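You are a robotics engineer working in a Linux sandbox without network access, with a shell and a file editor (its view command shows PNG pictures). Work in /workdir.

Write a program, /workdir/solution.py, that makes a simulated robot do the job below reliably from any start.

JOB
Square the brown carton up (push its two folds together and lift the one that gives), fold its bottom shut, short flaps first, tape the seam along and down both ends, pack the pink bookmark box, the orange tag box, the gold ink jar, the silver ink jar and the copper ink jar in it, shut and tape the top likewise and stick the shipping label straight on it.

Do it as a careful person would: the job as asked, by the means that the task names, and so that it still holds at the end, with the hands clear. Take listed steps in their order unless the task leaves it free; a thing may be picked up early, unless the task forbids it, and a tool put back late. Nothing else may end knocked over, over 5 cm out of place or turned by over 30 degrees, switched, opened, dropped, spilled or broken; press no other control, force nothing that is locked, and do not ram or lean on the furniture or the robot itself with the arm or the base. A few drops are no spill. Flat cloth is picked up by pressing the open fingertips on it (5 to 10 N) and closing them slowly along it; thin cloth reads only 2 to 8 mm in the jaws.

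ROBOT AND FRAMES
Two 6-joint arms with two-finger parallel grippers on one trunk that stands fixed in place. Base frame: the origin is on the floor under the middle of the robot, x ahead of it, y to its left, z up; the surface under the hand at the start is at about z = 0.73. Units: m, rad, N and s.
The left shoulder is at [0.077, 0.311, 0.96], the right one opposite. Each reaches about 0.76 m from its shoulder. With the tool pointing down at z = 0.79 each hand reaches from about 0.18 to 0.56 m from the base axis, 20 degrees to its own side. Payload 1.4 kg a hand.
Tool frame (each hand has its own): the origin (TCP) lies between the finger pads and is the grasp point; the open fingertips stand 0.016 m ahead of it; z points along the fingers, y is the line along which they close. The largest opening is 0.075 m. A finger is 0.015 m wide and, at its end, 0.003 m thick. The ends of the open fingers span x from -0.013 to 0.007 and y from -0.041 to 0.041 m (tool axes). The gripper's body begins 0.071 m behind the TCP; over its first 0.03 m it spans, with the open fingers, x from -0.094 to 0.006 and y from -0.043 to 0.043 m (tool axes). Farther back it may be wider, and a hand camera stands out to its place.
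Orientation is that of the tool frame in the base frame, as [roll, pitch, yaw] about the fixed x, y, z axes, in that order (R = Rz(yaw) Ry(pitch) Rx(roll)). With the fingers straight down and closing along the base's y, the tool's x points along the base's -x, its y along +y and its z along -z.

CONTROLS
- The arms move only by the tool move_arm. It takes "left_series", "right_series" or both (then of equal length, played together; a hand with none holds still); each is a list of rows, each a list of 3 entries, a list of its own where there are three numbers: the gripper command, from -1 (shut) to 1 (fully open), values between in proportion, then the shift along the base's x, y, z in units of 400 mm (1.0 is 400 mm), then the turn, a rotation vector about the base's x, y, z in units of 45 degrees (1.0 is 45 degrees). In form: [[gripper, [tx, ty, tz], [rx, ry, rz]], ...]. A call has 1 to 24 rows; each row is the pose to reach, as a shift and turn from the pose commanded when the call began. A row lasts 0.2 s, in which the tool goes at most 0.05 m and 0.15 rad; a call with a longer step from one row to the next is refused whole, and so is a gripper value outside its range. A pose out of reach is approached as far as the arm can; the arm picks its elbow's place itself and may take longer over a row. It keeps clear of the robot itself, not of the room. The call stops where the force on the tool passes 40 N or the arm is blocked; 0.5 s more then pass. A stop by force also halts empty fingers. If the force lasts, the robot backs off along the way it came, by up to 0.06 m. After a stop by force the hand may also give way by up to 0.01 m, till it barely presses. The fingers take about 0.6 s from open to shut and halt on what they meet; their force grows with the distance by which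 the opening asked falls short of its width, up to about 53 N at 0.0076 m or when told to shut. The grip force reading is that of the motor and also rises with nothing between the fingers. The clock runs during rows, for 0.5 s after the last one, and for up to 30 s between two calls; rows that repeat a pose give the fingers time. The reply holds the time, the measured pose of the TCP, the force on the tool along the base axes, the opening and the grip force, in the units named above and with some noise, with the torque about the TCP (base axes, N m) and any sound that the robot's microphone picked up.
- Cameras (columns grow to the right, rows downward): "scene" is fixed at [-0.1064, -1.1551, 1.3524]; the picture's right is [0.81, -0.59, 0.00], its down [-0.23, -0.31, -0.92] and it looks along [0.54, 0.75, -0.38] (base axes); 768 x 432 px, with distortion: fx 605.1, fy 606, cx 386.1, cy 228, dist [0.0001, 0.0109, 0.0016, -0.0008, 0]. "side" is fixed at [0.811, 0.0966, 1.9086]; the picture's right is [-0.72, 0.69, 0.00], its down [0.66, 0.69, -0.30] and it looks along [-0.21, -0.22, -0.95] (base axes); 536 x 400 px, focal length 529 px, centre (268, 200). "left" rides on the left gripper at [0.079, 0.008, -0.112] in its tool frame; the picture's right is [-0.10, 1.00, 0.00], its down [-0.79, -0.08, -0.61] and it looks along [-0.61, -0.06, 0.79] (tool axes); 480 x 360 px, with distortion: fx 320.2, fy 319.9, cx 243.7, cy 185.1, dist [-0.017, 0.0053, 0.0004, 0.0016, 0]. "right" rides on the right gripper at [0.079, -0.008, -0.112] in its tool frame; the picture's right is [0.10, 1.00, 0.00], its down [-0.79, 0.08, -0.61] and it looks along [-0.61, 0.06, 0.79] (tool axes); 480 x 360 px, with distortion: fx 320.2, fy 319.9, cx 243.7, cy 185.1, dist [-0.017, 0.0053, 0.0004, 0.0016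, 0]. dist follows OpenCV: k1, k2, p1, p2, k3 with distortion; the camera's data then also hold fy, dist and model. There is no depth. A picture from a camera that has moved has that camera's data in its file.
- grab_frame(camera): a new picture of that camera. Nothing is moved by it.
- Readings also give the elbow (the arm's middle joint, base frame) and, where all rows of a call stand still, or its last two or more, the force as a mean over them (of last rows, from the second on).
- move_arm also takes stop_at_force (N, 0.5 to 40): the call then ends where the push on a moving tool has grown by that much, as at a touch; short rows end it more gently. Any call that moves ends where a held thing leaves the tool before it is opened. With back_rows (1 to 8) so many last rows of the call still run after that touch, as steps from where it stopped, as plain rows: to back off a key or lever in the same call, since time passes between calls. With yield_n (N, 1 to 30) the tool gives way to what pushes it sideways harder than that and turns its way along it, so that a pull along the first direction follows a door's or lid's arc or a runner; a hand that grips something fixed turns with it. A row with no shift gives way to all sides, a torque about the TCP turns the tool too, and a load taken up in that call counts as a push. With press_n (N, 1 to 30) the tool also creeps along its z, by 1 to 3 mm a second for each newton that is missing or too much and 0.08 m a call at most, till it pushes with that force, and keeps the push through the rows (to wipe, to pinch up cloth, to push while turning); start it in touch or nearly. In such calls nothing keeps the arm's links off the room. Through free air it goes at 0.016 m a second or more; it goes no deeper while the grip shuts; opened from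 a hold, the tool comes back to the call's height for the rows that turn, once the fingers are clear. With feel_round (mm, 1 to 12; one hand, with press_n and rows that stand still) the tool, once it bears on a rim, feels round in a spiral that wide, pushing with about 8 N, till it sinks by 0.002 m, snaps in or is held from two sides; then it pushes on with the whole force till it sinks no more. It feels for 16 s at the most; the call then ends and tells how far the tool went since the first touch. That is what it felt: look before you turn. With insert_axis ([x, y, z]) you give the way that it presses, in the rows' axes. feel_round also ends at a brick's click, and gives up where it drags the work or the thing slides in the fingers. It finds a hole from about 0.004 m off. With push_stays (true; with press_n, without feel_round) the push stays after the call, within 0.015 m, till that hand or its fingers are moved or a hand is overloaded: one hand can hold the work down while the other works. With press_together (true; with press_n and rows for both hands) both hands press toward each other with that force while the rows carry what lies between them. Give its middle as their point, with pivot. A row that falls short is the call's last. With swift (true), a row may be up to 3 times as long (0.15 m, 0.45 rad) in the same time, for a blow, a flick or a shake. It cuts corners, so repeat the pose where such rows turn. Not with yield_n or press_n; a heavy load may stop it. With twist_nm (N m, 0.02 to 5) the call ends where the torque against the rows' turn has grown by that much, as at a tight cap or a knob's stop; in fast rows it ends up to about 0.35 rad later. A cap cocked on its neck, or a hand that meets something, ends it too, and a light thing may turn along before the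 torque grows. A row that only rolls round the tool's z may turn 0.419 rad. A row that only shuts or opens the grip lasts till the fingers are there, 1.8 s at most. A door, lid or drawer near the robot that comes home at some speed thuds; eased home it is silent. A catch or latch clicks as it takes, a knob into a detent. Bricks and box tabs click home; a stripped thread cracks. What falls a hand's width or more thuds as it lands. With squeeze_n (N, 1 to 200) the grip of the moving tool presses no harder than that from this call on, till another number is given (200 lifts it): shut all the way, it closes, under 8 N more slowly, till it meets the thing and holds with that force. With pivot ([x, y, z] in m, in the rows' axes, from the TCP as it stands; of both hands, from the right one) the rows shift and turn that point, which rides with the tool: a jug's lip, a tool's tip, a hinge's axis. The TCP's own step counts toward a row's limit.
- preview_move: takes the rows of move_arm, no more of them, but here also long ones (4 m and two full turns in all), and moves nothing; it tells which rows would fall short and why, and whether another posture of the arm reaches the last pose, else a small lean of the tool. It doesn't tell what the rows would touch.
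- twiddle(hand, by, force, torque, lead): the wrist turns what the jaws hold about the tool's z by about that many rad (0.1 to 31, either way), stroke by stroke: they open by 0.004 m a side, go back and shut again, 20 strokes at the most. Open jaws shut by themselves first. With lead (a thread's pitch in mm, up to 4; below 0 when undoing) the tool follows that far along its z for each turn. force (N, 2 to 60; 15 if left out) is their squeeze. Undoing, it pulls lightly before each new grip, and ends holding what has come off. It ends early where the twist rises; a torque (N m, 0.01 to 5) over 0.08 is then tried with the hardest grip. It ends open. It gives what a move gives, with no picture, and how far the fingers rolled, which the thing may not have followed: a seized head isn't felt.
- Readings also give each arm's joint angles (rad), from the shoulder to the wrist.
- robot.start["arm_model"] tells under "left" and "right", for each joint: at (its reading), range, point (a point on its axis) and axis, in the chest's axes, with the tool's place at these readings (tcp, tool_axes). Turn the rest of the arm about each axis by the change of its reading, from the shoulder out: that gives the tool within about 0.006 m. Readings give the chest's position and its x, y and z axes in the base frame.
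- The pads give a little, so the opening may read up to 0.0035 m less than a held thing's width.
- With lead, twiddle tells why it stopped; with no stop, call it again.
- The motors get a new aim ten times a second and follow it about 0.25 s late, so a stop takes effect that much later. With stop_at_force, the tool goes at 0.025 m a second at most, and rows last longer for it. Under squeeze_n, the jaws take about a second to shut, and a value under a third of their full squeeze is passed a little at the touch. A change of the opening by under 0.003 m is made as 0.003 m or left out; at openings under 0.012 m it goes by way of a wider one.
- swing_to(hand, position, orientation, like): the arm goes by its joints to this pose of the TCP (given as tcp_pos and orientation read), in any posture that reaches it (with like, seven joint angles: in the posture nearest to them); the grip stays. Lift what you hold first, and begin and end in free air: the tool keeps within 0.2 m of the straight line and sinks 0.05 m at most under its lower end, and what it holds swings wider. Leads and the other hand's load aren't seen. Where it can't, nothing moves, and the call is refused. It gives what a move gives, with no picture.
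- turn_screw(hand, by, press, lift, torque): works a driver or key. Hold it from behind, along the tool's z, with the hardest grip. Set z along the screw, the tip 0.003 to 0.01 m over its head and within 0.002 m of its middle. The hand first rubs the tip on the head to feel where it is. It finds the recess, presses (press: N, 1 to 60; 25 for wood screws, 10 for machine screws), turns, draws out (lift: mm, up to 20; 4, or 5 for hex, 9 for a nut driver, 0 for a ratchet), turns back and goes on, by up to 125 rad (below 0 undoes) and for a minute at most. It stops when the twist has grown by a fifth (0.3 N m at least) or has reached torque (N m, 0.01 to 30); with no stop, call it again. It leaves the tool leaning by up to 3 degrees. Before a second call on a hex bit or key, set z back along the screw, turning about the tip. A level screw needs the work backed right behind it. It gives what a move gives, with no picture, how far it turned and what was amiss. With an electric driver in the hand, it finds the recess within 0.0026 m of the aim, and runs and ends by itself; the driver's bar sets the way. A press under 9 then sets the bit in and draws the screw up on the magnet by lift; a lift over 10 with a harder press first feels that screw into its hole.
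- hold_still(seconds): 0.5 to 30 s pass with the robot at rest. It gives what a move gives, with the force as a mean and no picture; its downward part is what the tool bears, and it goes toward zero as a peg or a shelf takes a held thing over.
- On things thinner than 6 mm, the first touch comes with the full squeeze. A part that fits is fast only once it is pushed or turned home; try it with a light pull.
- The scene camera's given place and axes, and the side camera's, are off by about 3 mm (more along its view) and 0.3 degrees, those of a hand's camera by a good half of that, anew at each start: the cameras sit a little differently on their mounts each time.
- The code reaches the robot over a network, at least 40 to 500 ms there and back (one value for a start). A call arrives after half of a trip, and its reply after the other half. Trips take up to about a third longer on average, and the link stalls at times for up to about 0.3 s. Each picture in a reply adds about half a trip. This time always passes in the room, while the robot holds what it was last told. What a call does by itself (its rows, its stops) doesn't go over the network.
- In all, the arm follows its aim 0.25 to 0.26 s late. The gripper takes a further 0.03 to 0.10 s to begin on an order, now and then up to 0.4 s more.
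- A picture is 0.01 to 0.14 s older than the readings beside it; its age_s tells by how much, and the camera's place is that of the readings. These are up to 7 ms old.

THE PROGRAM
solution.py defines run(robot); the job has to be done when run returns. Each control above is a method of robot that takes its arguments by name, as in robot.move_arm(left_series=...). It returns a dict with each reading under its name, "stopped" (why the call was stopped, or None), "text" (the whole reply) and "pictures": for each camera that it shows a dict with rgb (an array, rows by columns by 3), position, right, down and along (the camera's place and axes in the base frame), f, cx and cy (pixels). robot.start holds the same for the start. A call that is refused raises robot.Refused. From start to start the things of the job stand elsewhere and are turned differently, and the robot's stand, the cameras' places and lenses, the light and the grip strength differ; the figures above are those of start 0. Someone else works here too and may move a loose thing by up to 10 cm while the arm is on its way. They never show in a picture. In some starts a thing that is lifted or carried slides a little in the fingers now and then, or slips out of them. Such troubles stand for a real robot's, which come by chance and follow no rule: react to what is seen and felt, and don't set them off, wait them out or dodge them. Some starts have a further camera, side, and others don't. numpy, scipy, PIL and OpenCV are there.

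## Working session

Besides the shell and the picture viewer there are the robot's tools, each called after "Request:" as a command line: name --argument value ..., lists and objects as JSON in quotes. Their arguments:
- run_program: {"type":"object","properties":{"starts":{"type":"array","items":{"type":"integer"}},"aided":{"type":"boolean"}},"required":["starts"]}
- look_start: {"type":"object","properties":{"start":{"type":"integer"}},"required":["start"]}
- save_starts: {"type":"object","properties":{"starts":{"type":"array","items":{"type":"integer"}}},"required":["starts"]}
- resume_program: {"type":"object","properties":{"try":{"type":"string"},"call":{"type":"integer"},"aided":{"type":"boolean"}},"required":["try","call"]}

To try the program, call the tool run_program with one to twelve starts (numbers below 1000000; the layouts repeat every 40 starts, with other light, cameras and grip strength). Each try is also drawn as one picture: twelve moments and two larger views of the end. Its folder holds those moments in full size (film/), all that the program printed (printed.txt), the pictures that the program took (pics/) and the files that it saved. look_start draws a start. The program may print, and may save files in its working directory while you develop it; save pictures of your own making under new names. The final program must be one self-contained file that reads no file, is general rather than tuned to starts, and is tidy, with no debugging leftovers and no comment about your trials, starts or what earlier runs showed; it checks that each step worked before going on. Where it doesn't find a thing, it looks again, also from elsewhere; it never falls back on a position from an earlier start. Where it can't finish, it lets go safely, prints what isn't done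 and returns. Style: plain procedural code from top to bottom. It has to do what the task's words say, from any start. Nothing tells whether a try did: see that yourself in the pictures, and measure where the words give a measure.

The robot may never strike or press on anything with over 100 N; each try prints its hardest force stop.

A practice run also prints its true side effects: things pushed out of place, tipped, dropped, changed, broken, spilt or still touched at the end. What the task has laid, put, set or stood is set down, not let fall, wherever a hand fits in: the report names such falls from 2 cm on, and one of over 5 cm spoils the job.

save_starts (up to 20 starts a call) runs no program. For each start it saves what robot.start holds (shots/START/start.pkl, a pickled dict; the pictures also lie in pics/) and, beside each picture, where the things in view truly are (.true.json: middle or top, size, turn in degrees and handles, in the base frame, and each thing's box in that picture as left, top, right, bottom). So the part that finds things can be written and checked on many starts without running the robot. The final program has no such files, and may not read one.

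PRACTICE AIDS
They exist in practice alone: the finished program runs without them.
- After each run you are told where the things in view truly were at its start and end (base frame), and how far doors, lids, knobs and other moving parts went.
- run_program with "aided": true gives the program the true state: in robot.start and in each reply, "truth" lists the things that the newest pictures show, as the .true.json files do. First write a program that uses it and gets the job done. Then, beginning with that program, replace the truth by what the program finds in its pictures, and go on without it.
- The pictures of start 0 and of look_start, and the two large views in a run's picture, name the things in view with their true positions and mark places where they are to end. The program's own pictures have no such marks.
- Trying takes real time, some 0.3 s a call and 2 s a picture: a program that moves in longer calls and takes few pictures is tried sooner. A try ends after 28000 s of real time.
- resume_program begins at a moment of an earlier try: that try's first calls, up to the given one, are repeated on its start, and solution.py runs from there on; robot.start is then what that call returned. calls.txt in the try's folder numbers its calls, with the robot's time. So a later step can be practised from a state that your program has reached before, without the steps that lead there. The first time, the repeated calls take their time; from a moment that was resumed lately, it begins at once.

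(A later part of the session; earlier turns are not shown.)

```bash
cd /workdir && cat src/things.py src/survey.py
```

```text
# ---------------------------------------------------------------- how the things look

TITLES = {'flat': 'flat carton', 'tray': 'tray', 'gun': 'tape gun', 'label': 'shipping label', 'pink': 'pink bookmark box', 'orange': 'orange tag box',
          'gold': 'gold ink jar', 'silver': 'silver ink jar', 'copper': 'copper ink jar'}
# For each thing the step and the turns with which it is sought, and the share of its outline that must be found.
SEARCH = {'flat': (0.012, np.arange(0, 180, 8), 0.55), 'tray': (0.012, np.arange(0, 180, 8), 0.3), 'gun': (0.01, np.arange(0, 360, 8), 0.4),
          'label': (0.01, np.arange(-60, 61, 10), 0.45), 'pink': (0.008, np.arange(0, 180, 8), 0.45), 'orange': (0.008, np.arange(0, 180, 10), 0.45),
          'gold': (0.005, [0], 0.35), 'silver': (0.005, [0], 0.3), 'copper': (0.005, [0], 0.35)}


def part(at, middle, half, colour, form=CUBE):
    return box(at[0] + at[1] @ middle, at[1], half), colour, form


def placed(x, z):
    return vec(x[0], x[1], z), rot(EZ, x[2])


def flat_carton(x):
    u = heading(x[2])
    return carton(vec(x[0], x[1], TABLE + 0.0061), np.stack([u, EZ, cross(u, EZ)], 1), 2, np.zeros(8))


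def carton_parts(c):
    return [(plate, 'tan', CUBE) for plate in plates(c)]


def flat_parts(x, colour='card'):
    """The upper face of the flat carton."""
    every, thin = plates(flat_carton(x)), 0.0015
    return [(box(every[k][0] + thin * EZ - trim * every[k][1][:, 1], every[k][1], every[k][2] - vec(0, trim, thin)), colour, CUBE)
            for k, trim in ((1, 0), (2, 0), (5, 0.0004), (6, 0.0009), (9, 0.0004), (10, 0.0009))]


def thing_parts(name, x, rise=0.0):
    """The parts by which a loose thing is known, at a place and turn x."""
    at = placed(x, TABLE + rise)
    if name == 'flat':
        return flat_parts(x)
    if name == 'gun':
        return [part(at, vec(-0.0023, 0.006, 0.03), (0.0536, 0.0536, 0.024), 'tape', DRUM), part(at, vec(-0.0023, 0.006, 0.054), (0.0355, 0.0355, 0.001), 'red', DRUM),
                part(at, vec(-0.1257, -0.0225, 0.0295), (0.0635, 0.01, 0.015), 'red')]
    if name == 'label':
        return [part(at, vec(0, 0, 0.0745), (0.051, 0.0387, 0.0002), 'white'), part(at, vec(0.036, 0, 0.037), (0.0535, 0.0586, 0.0366), 'silver')]
    if name == 'tray':
        return [part(at, vec(0, 0, 0.005), (0.125, 0.1, 0.005), 'green')]
    if name in JARS:
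        return [part(at, vec(0, 0, 0.036), (0.0187, 0.0187, 0.008), name, DRUM)]
    return [part(at, vec(0, 0, 0.003 + SIZES[name][2] / 2), SIZES[name] / 2, name)]


def known(*but):
    """The boxes of the things that may hide others."""
    return [b for name, boxes in S['things'].items() if name not in but + ('tray', 'beyond') for b in boxes]


def slops(views):
    return [(0.0015, 0.005) if view['name'] in HANDS else (0.002, 0.003) for view in views]


def doubt(information, yaw, lever):
    """How far a fitted thing may be off, from what is known of its place and, at this index, its turn."""
    spread = np.sqrt(np.diag(np.linalg.inv(information)))
    return max(spread[0], spread[1], lever * np.radians(spread[yaw]))


def fit_thing(name, x, views, rise=0.0):
    """Fits a thing near x in the two views that show that place best. Gives its place and turn, and how sure that is: from 1 on it can be grasped by it."""
    points = corners([p[0] for p in thing_parts(name, x, rise)])

    def worth(view):
        sight = points.mean(0) - view['pose'][0]
        return in_sight(view, (points + points.mean(0)) / 2, []).mean() * view['K'][0, 0] * sight[2] ** 2 / np.linalg.norm(sight) ** 3

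    views = sorted(views, key=worth)[::-1][:2]
    views = [view for view in views if worth(view) >= 0.5 * worth(views[0])]
    step, _, need = SEARCH[name]
    x, found, _, information = refine(lambda x: thing_parts(name, x, rise), x, vec(0.02, 0.02, 0.01 if name in JARS else 10), views, known(name), slops(views),
                                      (1.2 * step, 0.006, 0.004, 0.003), 0.004 if name in JARS else 0.007)
    off = doubt(information, 2, 0.18 if name == 'gun' else 0.1)
    log('  fit', name, x, 'found %.2f doubt %.1f' % (found, 1000 * off), [(v['name'], int(worth(v))) for v in views], error(name, x))
    return x, found / need if off < 0.004 and views[0]['name'] in HANDS and worth(views[0]) > 250 else min(found / need, 0.99) * min(1, 0.004 / off)


def locate(name, views, middle, extent):
    step, yaws, _ = SEARCH[name]
    peaks = search(lambda x: thing_parts(name, x)[:1 if name == 'label' else None], views, [] if name == 'tray' else known(name), middle, extent, step, yaws, 3)
    fits = [fit_thing(name, x, views) for x in peaks]
    return max(zip(fits, (1.25, 1.05, 1)), key=lambda f: f[0][1] * f[1])[0]


def note(name, x, rise=0.0):
    """Keeps a thing's place and turn, and the room that it takes."""
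    S['at'][name] = x
    if name == 'gun':
        p, G = lying_gun(x)
        S['things'][name] = [box(p, G, [0.05, 0.05, 0.027]), box(p + G @ vec(0.085, -0.04, 0), G, [0.032, 0.024, 0.027]),
                             box(p + G @ vec(-0.125, -0.025, 0), G, [0.065, 0.011, 0.015])]
    elif name == 'label':
        S['things'][name] = [part(placed(x, TABLE), vec(0.033, 0, 0.0375), (0.059, 0.06, 0.0375), None)[0]]
    elif name == 'tray':
        S['things'][name] = [thing_parts(name, x)[0][0]]
    else:
        foot = TABLE + rise + (0.004 if gaps(vec(x[0], x[1], TABLE), S['things']['tray']) <= 0 else 0)
        S['things'][name] = [box(*placed(x, foot + SIZES[name][2] / 2), SIZES[name] / 2)]


def look_down(target, lean=0.0, hand=None):
    """A view from above a place, by the camera of the nearer hand."""
    hand = hand or ('left' if target[1] > -0.08 else 'right')
    if np.linalg.norm((tip(OTHER[hand]) - target)[:2]) < 0.25:
        park(OTHER[hand])
    S['grip'][hand] = -1
    aim_camera(hand, vec(target[0], target[1], TABLE + 0.02), lean * EY - EZ, 0.34)
    return picture(hand)


def seek(name, views):
    """Finds a loose thing on the table. Till the views show it well, more are taken: from above its likeliest place, and all over the table."""
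    S['things'].pop(name, None)
    spots = sorted([vec(x, y, 0) for x in (0.38, 0.58) for y in (-0.55, -0.2, 0.15)], key=lambda p: np.linalg.norm((p - S['at'].get(name, 0 * p))[:2]))
    for k in range(9):
        x, sureness = locate(name, views, vec(0.5, -0.18), (0.32, 0.62))
        if sureness >= 1:
            return note(name, x)
        views.append(look_down(spots[k // 2] if k % 2 else corners([p[0] for p in thing_parts(name, x)]).mean(0), 0.25 * (0, 1, -1)[k // 2 % 3]))
    raise Trouble('the %s is not to be found' % TITLES[name])


def recheck(name, hand):
    """Looks at a thing again from the hand that hovers over it. Gives the rigid motion by which it is off, or None if that is more than a little."""
    old, views = S['at'][name], [picture(hand)]
    x, sureness = fit_thing(name, old, views)
    if sureness < 1.2:
        x, sureness = max((x, sureness), locate(name, views, old, (0.12, 0.12)), key=lambda f: f[1])
    if sureness >= 1:
        note(name, x)
    else:
        seek(name, views + [picture(camera) for camera in S['fixed']])
    x = S['at'][name]
    turn = rot(EZ, 0 if name in JARS else wrap(x[2] - old[2], 180 if name in SIZES else 360))
    if sureness >= 1 and np.linalg.norm((x - old)[:2]) < 0.012 and turn[0, 0] > 0.99:
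        return vec(x[0], x[1], 0) - turn @ vec(old[0], old[1], 0), turn


def level(c):
    """The carton resting on the table, with the axis that is most nearly upright quite so."""
    up = c['axes'][:, np.abs(c['axes'][2]).argmax()]
    return on_table(moved(c, from_rotvec(cross(up, EZ) * np.sign(up[2]))))


def altered(c, x):
    """The carton shifted, turned, sheared and with its flaps bent by the numbers x."""
    return dict(moved(c, from_rotvec(np.radians(x[3:6])), by=x[:3]), opened=c['opened'] + x[6], flaps=c['flaps'] + x[7:])


def flap_angle(c, k, views):
    """The angle at which the views show the edges of flap k best."""
    angles, others = np.arange(-20, 125, 4), known('carton')
    scores = -((angles - c['flaps'][k]) / 30) ** 2
    for i, angle in enumerate(angles):
        for view in views:
            line = contour(view, carton_parts(bent(c, [k], angle)), others, 0.007)
            if len(line['points']) > 3:
                miss, sure, pixel = edges(view, line, 0.003)
                scores[i] += (np.minimum(sure, 0.5) * np.exp(-0.5 * (miss / (pixel + 0.001)) ** 2) - 0.2).sum()
    return angles[scores.argmax()]


def fit_carton(c, views, wide=False):
    """The carton as the views show it near where it is thought to be, and the share of its outline that they show there."""
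    c = level(c)
    if wide:
        x = search(lambda x: carton_parts(moved(c, rot(EZ, x[2]))), views, [], c['middle'], (0.13, 0.13), 0.012, np.arange(-42, 43, 7))[0]
        c = moved(c, rot(EZ, x[2]), by=vec(*(x[:2] - c['middle'][:2]), 0))
    spread = np.r_[0.015, 0.015, 0.001, 0.3, 0.3, 5, 0.3 if c['flaps'].max() > 80 else 4, np.where(c['flaps'] > 80, 0.01, 3)]
    slop = [(0.0015, 0.005) if view['name'] in HANDS else (0.0008, 0.0008) for view in views]
    x, found, _, information = refine(lambda x: carton_parts(altered(c, x)), np.zeros(15), spread, views, known('carton'), slop, (0.018, 0.012, 0.007, 0.004, 0.003), blur=1)
    return level(altered(c, x)), found * min(1, 0.005 / doubt(information, 5, 0.09))


def carton_in_sight(hand):
    """The share of the carton's corners that a free hand's camera has before it."""
    place, axes = within(pose(hand), camera_mount(hand))
    x, y, z = ((corners(plates(S['carton'])) - place) @ axes).T
    return 0 if S['push'][hand].any() or len(S['held'][hand]) else np.mean((z > 0.06) & (np.abs(x) < 0.7 * z) & (y > -0.52 * z) & (y < 0.3 * z))


def see_carton(loose=(), free=None):
    """Looks where the carton is, and at what angles its loose flaps stand. Gives how far it is from where it was thought to be.
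    Where the views leave a doubt it looks again with every camera, and then from elsewhere with a free hand."""
    before, hand = S['carton'], max(HANDS, key=carton_in_sight)
    names = ['scene'] + [hand] * int(carton_in_sight(hand) > 0.25)
    views = [picture(name) for name in names]
    if before['opened'] < 5 and see_flat(views):
        S['maybe'] = []
        return np.linalg.norm(folds(S['carton']) - folds(before), axis=1).max()
    for effort in range(4 if free else 2):
        c, found = fit_carton(before, views)
        if found < 0.72:
            c, found = max([(c, found + 0.03)] + [fit_carton(guess, views, True) for guess in [before] + S['maybe']], key=lambda fit: fit[1])
        for k in loose:
            c = bent(c, [k], flap_angle(c, k, views))
        if len(loose):
            c, found = fit_carton(c, views)
        c = judge(c, found, effort, views)
        if found > 0.6 - 0.04 * effort:
            note_carton(c)
            S['maybe'] = []
            return np.linalg.norm(folds(c) - folds(before), axis=1).max()
        if effort == 0:
            views += [picture(name) for name in S['fixed'] if name not in names]
        elif free:
            aim_camera(free, c['middle'], unit(c['middle'] - shoulder(free)) * (effort - 1) - EZ, 0.42)
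            views.append(picture(free))
    raise Trouble('the carton is not as it should be')


def view_carton(loose=()):
    """Looks at the carton with the scene camera and, from its other side, with that of the left hand."""
    S['grip']['left'] = -1
    aim_camera('left', S['carton']['middle'], heading(-75) - 0.75 * EZ, 0.44)
    return see_carton(loose, 'right')


# ---------------------------------------------------------------- calibration

FAULT_SPREAD = vec(0.02, 0.035, 0.035, 0.07, 0.07, 0.1, 0.018, 0.014, 0.004, 0.012, 0.012)


def vantage_points(hand, parts, count):
    """Joint angles, as different as can be, from which a hand's camera sees the flat carton."""
    at, axes = camera_mount(hand)
    sight, outline = unit(axes @ vec(0, -0.17, 1)), np.vstack(vertices(parts))
    R = np.concatenate([tool_axes()] * 3)
    p = outline.mean(0) - np.repeat([0.3, 0.36, 0.43], len(tool_axes()))[:, None] * (R @ sight) - R @ at
    local = ((outline - p[:, None]) @ R - at) @ axes
    shown = ((np.abs(local[..., 0]) < 0.72 * local[..., 2]) & (np.abs(local[..., 1] + 0.12 * local[..., 2]) < 0.42 * local[..., 2])).mean(1)
    good = (pose_costs(hand, p, R, obstacles(), S['want'][OTHER[hand]], 0) < 1.0) & (p[:, 2] > TABLE + 0.15) & ((R @ sight)[:, 2] < -0.55) & (shown > 0.75)
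    q = joints(hand, p[good], R[good])
    if len(q) < count:
        raise Trouble('the %s camera cannot be brought over the carton' % hand)
    chosen = [q[((R @ sight)[good, 2] - shown[good]).argmin()]]
    while len(chosen) < count:
        chosen.append(q[np.min([np.linalg.norm((q - c) * vec(2, 1.5, 1.5, 1.2, 1.2, 0.6), axis=1) for c in chosen], 0).argmax()])
    for i in range(1, count):
        chosen[i:] = sorted(chosen[i:], key=lambda c: np.abs(c - chosen[i - 1]).max())
    return chosen


def sight_carton(view, x, wide):
    """Corrects a view's pose by the flat carton; the pose may be off by wide degrees. Gives the share of the outline found, the pose and what is known of it."""
    p, R = view['pose']
    grid = np.linspace(-wide, wide, 15)
    spins = np.array([from_rotvec(R @ np.radians([a, b, c])) for a in grid for b in grid for c in grid[1::2]])
    scores = cover(view, flat_parts(x, 'warm'), lambda points: p + (points - p) @ spins, 0.012)
    view = dict(view, pose=(p, spins[np.argmax(scores)] @ R))
    balance(view, flat_parts(x))
    if view['name'] not in S['cast']:
        return 0, view['pose'], None
    parts, slop = flat_parts(x), (0.02, 0.06) if view['name'] in HANDS else (0.008, 0.005)
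    _, found, change, information = refine(lambda _: parts, vec(), vec(), [view], [], [slop], (0.02, 0.012, 0.007, 0.004, 0.003, 0.002), 0.005)
    return found, nudged(view['pose'], change), information[:6, :6]


def fit_fault(hand, views):
    """The arm's faults that explain best where its camera was found to be."""
    def misses(fault):
        poses = [within(true_pose(hand, view['q'], fault), view['mount']) for view in views]
        return np.concatenate([view['weight'] @ np.r_[p - view['pose'][0], rotvec(R @ view['pose'][1].T)] for view, (p, R) in zip(views, poses)] + [fault / FAULT_SPREAD])

    S['fault'][hand] = least_squares(misses, S['fault'][hand], x_scale=FAULT_SPREAD, loss='soft_l1', f_scale=2).x


def calibrate(hand, x):
    """Looks at the flat carton from several postures and learns how the arm's readings differ from where its hand is.
    Gives the carton's place and turn, with its two ends told apart."""
    views, S['grip'][hand], S['fault'][hand] = [], -1, np.zeros(11)
    for q in vantage_points(hand, flat_parts(x), 8):
        travel(hand, true_pose(hand, q), roughly=True)
        view = picture(hand)
        ways = [x] if views else [x, x + vec(0, 0, 180)]
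        (found, view['pose'], information), way = max(((sight_carton(view, way, 11 if len(views) < 3 else 5), way) for way in ways), key=lambda r: r[0][0])
        log('sight', hand, round(found, 2), way)
        if found > 0.6:
            x = way
            view['weight'] = np.linalg.inv(np.linalg.cholesky(4 * np.linalg.inv(information) + np.diag(np.repeat([0.001, 0.003], 3) ** 2)))
            views.append(view)
            fit_fault(hand, views)
    log('   fault', np.round(S['fault'][hand] * np.r_[[57.3] * 6, [1000] * 3, 57.3, 57.3], 1))
    if len(views) < 5:
        raise Trouble('the %s camera does not see the flat carton well' % hand)
    return x


def find_flat(views):
    """The flat carton's place and turn, and the share of its outline that the views show."""
    step, yaws, _ = SEARCH['flat']
    x = search(lambda x: flat_parts(x, 'warm'), views, [], vec(0.48, -0.2), (0.25, 0.35), step, yaws)[0]
    for view in views:
        balance(view, flat_parts(x))
    return max((refine(flat_parts, x + vec(0, 0, a), vec(0.02, 0.02, 5), views, [], slops(views), (0.015, 0.008, 0.004, 0.003))[:2] for a in (0, 180)), key=lambda fit: fit[1])


def see_flat(views):
    """Whether the carton lies flat about where it was; if so, its place is noted."""
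    c = S['carton']
    x = vec(*c['middle'][:2], bearing(c['axes'][:, 0]))
    for start in [x] + search(lambda x: flat_parts(x, 'warm'), views, [], x, (0.15, 0.15), 0.012, x[2] + np.arange(-48, 49, 8)):
        x, found = refine(flat_parts, start, vec(0.02, 0.02, 5), views, known('carton'), slops(views), (0.015, 0.008, 0.004, 0.003))[:2]
        log('  flat', x, round(found, 2), error('flat', x))
        if found > 0.72:
            note_carton(flat_carton(x))
            return True
    return False


def table_edge(views):
    """Where the table's front edge runs: the line across the base's x, before the tray, at which the views' brightness steps most."""
    xs, ys = corners(S['things']['tray'])[:, 0].min() + np.arange(-0.09, -0.012, 0.002), np.arange(-0.65, 0.35, 0.02)
    points, scores = np.stack(np.broadcast_arrays(xs[:, None], ys, TABLE), -1), 0
    for view in views:
        before, behind = [sample(view['look'], pixels(view, points + side * EX)[0]) for side in (-0.004, 0.004)]
        shown = in_sight(view, points.reshape(-1, 3), known()).reshape(points.shape[:2])
        step = cv2.blur((behind - before) / (behind + before + 1)[..., :1] * shown[..., None], (7, 1))
        scores += np.minimum(np.linalg.norm(step, axis=-1), 0.2).sum(1)
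    log('edge', xs[scores.argmax()], xs[-1], (scores / scores.max() * 9).astype(int)[::3])
    return xs[scores.argmax()]


def fence():
    """Keeps the arms off the back of the table and off what lies left of the tray, where other people's things stand."""
    side = corners(S['things']['tray'])[:, 1].max()
    S['things']['beyond'] = [box([S['edge'] + 0.72, 0, TABLE], np.eye(3), [0.25, 1, 0.3]), box([0.7, side + 0.34, TABLE], np.eye(3), [0.5, 0.3, 0.11])]


def survey():
    """Calibrates the arms and cameras on the flat carton and finds the things of the job."""
    S['things'], S['nudge'], S['cast'] = {'beyond': [box([0.7, 0, TABLE], np.eye(3), [0.5, 1, 0.11])]}, {}, {}
    for hand in HANDS:
        park(hand)
    fixed = [picture(name) for name in S['fixed']]
    x, found = find_flat(fixed)
    if found < SEARCH['flat'][2]:
        x, found = find_flat([look_down(vec(0.45, -0.2, 0))])
    log('flat', x, found, error('flat', x))
    if found < SEARCH['flat'][2]:
        raise Trouble('the flat carton is not to be found')
    S['things']['beyond'].append(box([x[0] + 0.55, 0, 0.9], np.eye(3), [0.25, 1, 0.2]))
    views = []
    for hand, spots in (('right', [(0.05, -0.33)]), ('left', [(-0.04, 0.34), (0.14, 0.3)])):
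        x = calibrate(hand, x)
        views += [look_down(vec(x[0] + ahead, x[1] + aside, 0), hand=hand) for ahead, aside in spots]
    for view in fixed:
        _, (p, R), _ = sight_carton(view, x, 1)
        S['nudge'][view['name']] = np.r_[p - view['pose'][0], rotvec(R @ view['pose'][1].T)]
    views += [picture(name) for name in S['fixed']]
    note_carton(flat_carton(x))
    if not see_flat(views[3:]) or np.linalg.norm((S['carton']['middle'] - x)[:2]) > 0.008:
        raise Trouble('the flat carton was moved')
    for name in ('gun', 'label', 'tray') + tuple(SIZES)[:3] + ('copper', 'silver'):
        seek(name, views)
    S['edge'], S['home'] = table_edge(views), S['at']['gun']
    fence()
```

```bash
cd /workdir && cat src/square.py src/turn.py
```

```text
# ---------------------------------------------------------------- squaring the carton up

FACE = vec(0.007, 0, 0.016)


def slid(c, x, share=1.0):
    """The carton a share of the way to a place and turn."""
    return moved(c, rot(EZ, share * wrap(x[2] - bearing(c['axes'][:, 0]))), by=share * vec(*(x[:2] - c['middle'][:2]), 0))


def clasp_way(hand, states, side, height, force):
    """The poses in which a hand's fingertips press on one side of the carton through its states, and their cost.
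    The side is given by its place in the carton's own axes."""
    stages, boxes = [], obstacles('carton')
    for s in states:
        at, into, R = (s['middle'] + s['axes'] @ side) * vec(1, 1, 0) + height * EZ, -unit(s['axes'] @ side), tool_axes()
        overhang = (hand_shape(hand, 0)[:4, :3] @ (into @ R).T).max(0) - (TIP_CORNERS @ (into @ R).T).max(0)
        R = R[(overhang < 0.003) & (R[:, 2, 2] < -0.72)]
        p = np.c_[touching(at, R, into)[0][:, :2], touching(at, R, -EZ)[0][:, 2]]
        stages.append(dict(poses=(p, R), opening=0, boxes=boxes[1:], soft=plates(s), force=force * into / 2, off=0.02 * (EZ - into)))
    return plan(hand, stages)


def slide(x, sides, height, force, down):
    """Clasps the carton between the two hands' fingertips, at one of these sides and the opposite one,
    and slides it toward a place and turn as far as the arms allow."""
    c, best = S['carton'], (60, None)
    for share, extra in ((1, 0), (0.65, 6), (0.35, 14)):
        states = [slid(c, x, t) for t in np.linspace(0, share, 4)]
        for i, side in enumerate(sides):
            side = side * np.sign((c['axes'] @ side)[1])
            (left, cost), (right, cost2) = clasp_way('left', states, side, height, force), clasp_way('right', states, -side, height, force)
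            best = min(best, (cost + cost2 + extra + 3 * i, dict(left=left, right=right), states, unit(side)), key=lambda b: b[0])
        if best[0] < extra + 7:
            break
    must(best[1], 'the hands cannot clasp the carton')
    _, ways, states, side = best
    log('slide', 'cost %.1f' % best[0], c['middle'], round(bearing(c['axes'][:, 0])), '->', states[-1]['middle'], round(bearing(states[-1]['axes'][:, 0])), x, side)

    def at(i, gap, rise, inward=0, downward=0):
        out = states[i]['axes'] @ side
        return {h: [shifted(ways[h][i], sign * gap * out + rise * EZ) + (-sign * inward * out - downward * EZ,)] for h, sign in (('left', 1), ('right', -1))}

    for hand, way in at(0, 0.02, 0.03).items():
        S['grip'][hand] = -1
        travel(hand, way[0][:2])
    must(see_carton() < 0.015, 'the carton was moved')
    S['maybe'] = states[1:]
    move(**at(0, 0.014, 0.008), step=0.015)
    settle(*HANDS, tries=1)
    move(**at(0, 0.012, -0.002, 0, down), step=0.004, rest=0)
    move(**at(0, 0, -0.002, 0, down), step=0.004, rest=0)
    for i in range(len(states)):
        move(**at(i, 0, -0.002, force, down), step=0.012, turn=0.08, rest=3 if i == 3 else 0)
    move(**at(-1, 0.006, 0.001), rest=0)
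    move(**at(-1, 0.02, 0.03), step=0.012)
    note_carton(states[-1])


def stop_pose(foot, u, lean, tilt, height):
    """The left fingers as a stop at the carton's left fold."""
    return touching(foot + height * EZ, rot(cross(u, EZ), -lean) @ rot(u, -tilt) @ frame(-EZ, cross(EZ, u)), -EZ)


def lifter_pose(foot, u, opened, lean, tilt, twist=0):
    """The flat of the right fingers leaning over the fold that gives."""
    a = np.radians(opened)
    fold = foot - LONG * u + WIDE * (np.sin(a) * EZ - np.cos(a) * u) - min(opened / 15, 1) * (0.002 * EZ + 0.003 * u)
    return tip_at(fold + 0.001 * EZ, rot(cross(u, EZ), -lean) @ frame(-EZ, rot(EZ, twist) @ u) @ rot(EX, tilt), FACE)


def diagonal_push(u, opened, force, down):
    a = np.radians(opened)
    slope = min(np.tan(0.6 * a), WIDE * np.sin(a) / (LONG + WIDE * np.cos(a))) if opened < 90 else 0.7
    return -force * u - down * EZ, force * (u - slope * EZ)


def reopened(c, opened):
    """The lying carton opened to another angle, the wall on the table staying where it is."""
    s = dict(c, opened=float(opened))
    return moved(s, by=folds(c)[0] - folds(s)[0])


def fold_foot(c):
    return folds(c)[1] * vec(1, 1, 0) + TABLE * EZ + 0.001 * c['axes'][:, 0]


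def squaring_ways(c):
    """How hard it is for the soft arms to push the carton's folds together where it lies, and the best leans of the two hands for it."""
    foot, u, boxes = fold_foot(c), c['axes'][:, 0], obstacles('carton')[1:]

    def strained(hand, at, force):
        return (max(lead(hand, at, force * (c['opened'] < 30)) - 0.11, 0) / 0.01) ** 2

    stop, cost = easiest('left', [((lean - 20) / 40 + abs(tilt - 5) / 40 + strained('left', stop_pose(foot, u, lean, tilt, 0), -26 * u - 8 * EZ),
                                   [(*stop_pose(foot, u, lean, tilt, h), lean, tilt) for h in (0, 0.04)]) for lean in (20, 30, 40, 50) for tilt in (5, 15, 25, 35)], boxes, 0)
    lifter, cost2 = easiest('right', [(abs(tilt) / 40 + twist / 20 + strained('right', lifter_pose(foot, u, 10, 14, tilt, twist), 26 * u),
                                       [(*lifter_pose(foot, u, a, 14, tilt, twist), tilt, twist) for a in (0, 75)]) for tilt in range(-30, 31, 10) for twist in (0, 15, 30)], boxes, 0)
    return cost + cost2, stop[0][2:], lifter[0][2:]


def squaring_place():
    """The place and turn at which the flat carton is squared most easily, with its cost."""
    c, side = S['carton'], corners(S['things']['tray'])[:, 1].min()
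    outline = np.array([[a, 0, b] for a in np.linspace(-1, 1, 9) for b in np.linspace(-1, 1, 5)]) * vec((LONG + WIDE) / 2, 0, TALL / 2 + FLAP)
    places = []
    for x in [vec(ahead, side - aside, yaw) for ahead in max(S['edge'] + 0.065, 0.36) + np.arange(0, 0.05, 0.02) for aside in (0.21, 0.24, 0.27) for yaw in range(60, 86, 5)]:
        s = slid(c, x)
        clear = gaps(s['middle'] + outline @ s['axes'].T, obstacles('carton')[1:]).min()
        if clear > 0.008:
            places.append((squaring_ways(s)[0] + (max(0.025 - clear, 0) / 0.01) ** 2, x))
    return min(places, key=lambda place: place[0]) if places else (np.inf, None)


def square_up():
    """The left fingers stop one fold; the right ones push the other toward it, lift it and lead it well past square, so that it stays."""
    view_carton()
    if S['carton']['opened'] > 76:
        return
    if S['carton']['opened'] < 8:
        least, x = squaring_place()
        for _ in range(4):
            log('squaring here %.1f there %.1f' % (squaring_ways(S['carton'])[0], least), x)
            if squaring_ways(S['carton'])[0] < max(least + 1.5, 4):
                break
            slide(x, [(LONG + WIDE) / 2 * EX, (TALL / 2 + FLAP) * EZ], TABLE, 5.5, 2)
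            see_carton(free='right')
    c = S['carton']
    u, u2 = c['axes'][:, 0], heading(120)
    foot, foot2 = fold_foot(c), bench()[0] + vec(0, -0.04, TABLE) + LONG / 2 * u2
    first = c['opened'] if c['opened'] > 8 else 0
    S['point']['right'] = FACE
    cost, (lean, tilt), (spin, twist) = squaring_ways(c)
    late, cost3 = easiest('right', [(abs(t) / 80, [(*lifter_pose(foot2, u2, a, l, t), t) for a, l in ((75, 5), (100, 14), (135, 25))]) for t in range(-50, 51, 10)], obstacles('carton')[1:], 0)
    log('square', lean, tilt, spin, twist, late[0][2], 'cost %.1f %.1f' % (cost, cost3))

    def at(gap, height, rise):
        return dict(left=[stop_pose(foot + gap * u, u, lean, tilt, height)], right=[shifted(lifter_pose(foot, u, first, 14, spin, twist), rise * EZ - gap * u)])

    def bent(t, opened, force, off=0):
        way = heading(bearing(u) + t * wrap(bearing(u2) - bearing(u)))
        left, right = diagonal_push(way, opened, force, 0)
        late_lean = np.interp(opened, [80, 100, 135], [14 - 9 * t, 14, 25])
        return dict(left=[stop_pose(foot + (foot2 - foot) * t, way, max(lean, np.interp(opened, [75, 90], [0, 62])), tilt + (5 - tilt) * t, np.interp(opened, [75, 90], [0.004, 0.02])) + (left,)],
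                    right=[shifted(lifter_pose(foot + (foot2 - foot) * t, way, opened, late_lean, spin + (late[0][2] - spin) * t, twist * (1 - t)), off * EZ) + (right,)])

    for hand, way in at(0.02, 0.04, 0.04).items():
        S['grip'][hand] = -1
        travel(hand, way[0])
    must(see_carton() < 0.008, 'the carton was moved')
    move(**at(0.014, 0.008, 0.009), step=0.015)
    settle(*HANDS, tries=2)
    move(**at(0.014, -0.004, 0), step=0.003)
    push(left=-3 * EZ)
    move(**at(0, -0.002, 0), step=0.003)
    push(left=-8 * u - 3 * EZ, right=6 * u)
    if not first:
        go('right', *at(0, 0, 0.023)['right'], step=0.005)
        push(left=-26 * u - 8 * EZ, right=26 * u)
    S['maybe'] = [reopened(c, a) for a in (15, 30, 45, 60)]
    for opened, force in ((15, 26), (20, 22), (25, 18), (30, 15), (40, 10), (50, 7), (60, 5), (75, 4)):
        left, right = diagonal_push(u, opened, force, 2 + force / 5)
        if opened > first:
            must(move(left=[stop_pose(foot, u, lean, tilt, -0.002) + (left,)], right=[lifter_pose(foot, u, opened, 14, spin, twist) + (right,)], step=0.01, rest=0), 'the carton does not give')
    note_carton(reopened(c, 75))
    must(see_carton() < 0.04, 'the fold did not lift')
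    for t, opened in ((0.1, 75), (0.4, 75), (0.7, 75), (1, 75), (1, 90), (1, 105), (1, 120), (1, 135)):
        move(**bent(t, opened, 4), step=0.01, rest=0)
    stay(*HANDS, rows=10)
    for opened, off in ((120, 0), (105, 0.002), (95, 0.008), (90, 0.018)):
        move(**bent(1, opened, 0, off), step=0.01, rest=0)
    move(left=[shifted(goal('left'), 0.04 * u2 + 0.03 * EZ)], right=[shifted(goal('right'), 0.01 * EZ - 0.04 * u2)])
    S['point']['right'] = TIP
    note_carton(moved(reopened(c, 86), rot(EZ, bearing(u2) - bearing(u)), foot, foot2 - foot))
    S['maybe'] = [reopened(S['carton'], a) for a in (30, 45, 60)]
    view_carton()
    must(S['carton']['opened'] > 76, 'the carton does not stay square')


# ---------------------------------------------------------------- turning the carton over

def lay_down():
    """Clasps the standing carton between the two hands' fingertips and lifts it, so that it swings onto its far wall."""
    c, (place, yaw) = S['carton'], bench()
    place, yaw, along = place - 0.03 * EY, yaw - 9, seam(c, 0)[1]
    spot = c['axes'].T @ (0.042 * cross(along, EZ) - 0.022 * EZ)
    turn = wrap(yaw - bearing(along), 180)
    start, end = c['middle'] + c['axes'] @ spot, place + rot(EZ, turn) @ rot(along, -90) @ c['axes'] @ spot
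    states = []
    for tipped, share, lift in ((0, 0, 0), (25, 0, 0), (50, 0, 0.006), (105, 0.5, 0.03), (105, 1, 0.03), (90, 1, 0)):
        s = on_table(moved(c, rot(EZ, turn * share) @ rot(along, -tipped)))
        states.append((moved(s, by=(start + (end - start) * share - s['middle'] - s['axes'] @ spot) * vec(1, 1, 0) + lift * EZ), rot(EZ, turn * share) @ along))
    ways, sides = {}, {'left': 1, 'right': -1}
    for hand, side in sides.items():
        S['grip'][hand] = -1
        stages = [touches(s['middle'] + s['axes'] @ spot - side * (LONG / 2 + CARD) * line, side * line, boxes=obstacles('carton'), soft=plates(s), force=6 * line)
                  for s, line in states]
        for i in (0, -1):
            stages[i]['off'] = -0.03 * side * states[i][1]
        ways[hand], cost = plan(hand, stages)
        log('clasp', hand, 'cost %.1f' % cost)
        must(ways[hand], 'the %s hand cannot clasp the carton' % hand)

    def at(i, gap=0.0, force=0):
        return {h: [shifted(ways[h][i], -gap * side * states[i][1]) + (force * side * states[i][1],)] for h, side in sides.items()}

    for hand, way in at(0, 0.025).items():
        travel(hand, way[0][:2])
    settle(*HANDS, tries=1)
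    must(see_carton() < 0.012, 'the carton was moved')
    S['maybe'] = [states[i][0] for i in (0, 3, 5)]
    move(**at(0, 0.002), step=0.01, rest=0)
    for i in range(len(states)):
        move(**at(i, 0, 9), step=0.01, turn=0.08, rest=8 if i == 2 else 1)
    move(**at(-1))
    move(**at(-1, 0.03), step=0.015)
    note_carton(states[-1][0])


def swinging(c, axis, angle, place, yaw):
    """States of a carton that is lifted, tipped about a level axis, turned by yaw and set down at a place."""
    def state(share, lift):
        s = on_table(moved(c, rot(EZ, yaw * share ** 1.5) @ rot(axis, angle * min(1, 1.15 * share))))
        return moved(s, by=(place - c['middle']) * vec(1, 1, 0) * share + lift * EZ)

    count = int(max(abs(angle), abs(yaw)) / 20) + 2
    return [c] + [state(i / count, 0.018) for i in range(count + 1)] + [state(1, 0)]


def flap_holds(hand, states, flaps):
    """The easiest way to take the carton through its states by one of these flaps: cost and tool poses, the first and last off the flap."""
    best, c, boxes = (np.inf, None), states[0], obstacles('carton')
    for k in flaps:
        at, reach, normal = flap_frame(c, k)
        spots = [at + reach * (FLAP - 0.018) + hinge(c, k)[1] * side for side in (-0.025, 0, 0.025)]
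        p, R = [np.concatenate(part) for part in zip(*[pinches(spot, normal, 0)['poses'] for spot in spots])]
        off = p + 0.05 * reach - 0.02 * R[..., 2]
        cost = sum(pose_costs(hand, at, R, boxes + plates(c), None, 0.035) for at in (p, off)) + 100 * (R[..., 2] @ reach > -0.3)
        p, off, R, cost = p[cost < 20], off[cost < 20], R[cost < 20], cost[cost < 20]
        way = [(s['middle'] + (at - c['middle']) @ c['axes'] @ s['axes'].T, s['axes'] @ c['axes'].T @ R)
               for s, at in [(c, off)] + [(s, p) for s in states] + [(states[-1], off)]]
        if len(cost):
            cost = cost + np.max([pose_costs(hand, p, R, boxes) for p, R in way], 0)
            i = cost.argmin()
            best = min(best, (cost[i], [(p[i], R[i]) for p, R in way]), key=lambda b: b[0])
    return best


def take_round(choices, flaps):
    """Takes the carton by a flap through the easiest of several (extra cost, list of states)."""
    (cost, way), extra, states = min(((flap_holds('right', states, flaps), extra, states) for extra, states in choices), key=lambda b: b[0][0] + b[1])
    log('round', 'cost %.1f' % cost, [i for i, s in enumerate(choices) if s[1] is states])
    must(cost < 60, 'no flap of the carton is within reach')
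    open_to('right', 0.035)
    travel('right', way[0])
    settle('right', tries=1)
    go('right', way[1], step=0.02)
    must(grip('right', 0, rows=4, squeeze_n=15) > 0.001, 'the fingers missed the flap')
    S['maybe'] = states[::3]
    must(go('right', *way[2:-2], step=0.02, turn=0.1) and width('right') > 0.001, 'the carton slipped from the fingers')
    go('right', shifted(way[-2], -0.003 * EZ), step=0.006)
    grip('right', 0.035, squeeze_n=200)
    go('right', way[-1], step=0.02)
    note_carton(states[-1])


def stand(end, leeway=1.0):
    """Brings the carton to stand at its working place with this end up."""
    (place, yaw), flaps = bench(), range(4 * end, 4 * end + 4)
    for k in range(7):
        view_carton()
        c = S['carton']
        out, turn = hinge(c, 4 * end)[3], wrap(yaw - bearing(c['axes'][:, 0]), 180)
        if out[2] < -0.5:
            lay_down()
        elif out[2] < 0.5:
            choices = [(0, swinging(c, cross(out, EZ), 90, place, spin)) for spin in range(-150, -80, 10)]
            take_round(choices + [(12, swinging(c, EX, 0, place - 0.03 * EY, wrap(yaw - 100 - bearing(out))))], flaps)
        elif max(abs(turn) / 5, np.linalg.norm((c['middle'] - place)[:2]) / 0.015) < leeway + 0.15 * max(k - 2, 0):
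            return
        elif S['packed'] or c['flaps'][flaps].max() > 25:
            slide(vec(*place[:2], bearing(c['axes'][:, 0]) + turn), [(LONG / 2 + CARD) * EX, (WIDE / 2 + CARD) * EY], c['middle'][2] + 0.015, 8, 0)
        else:
            take_round([(0, swinging(c, EX, 0, place, turn))], flaps)
    raise Trouble('the carton does not come to stand where it should')
```

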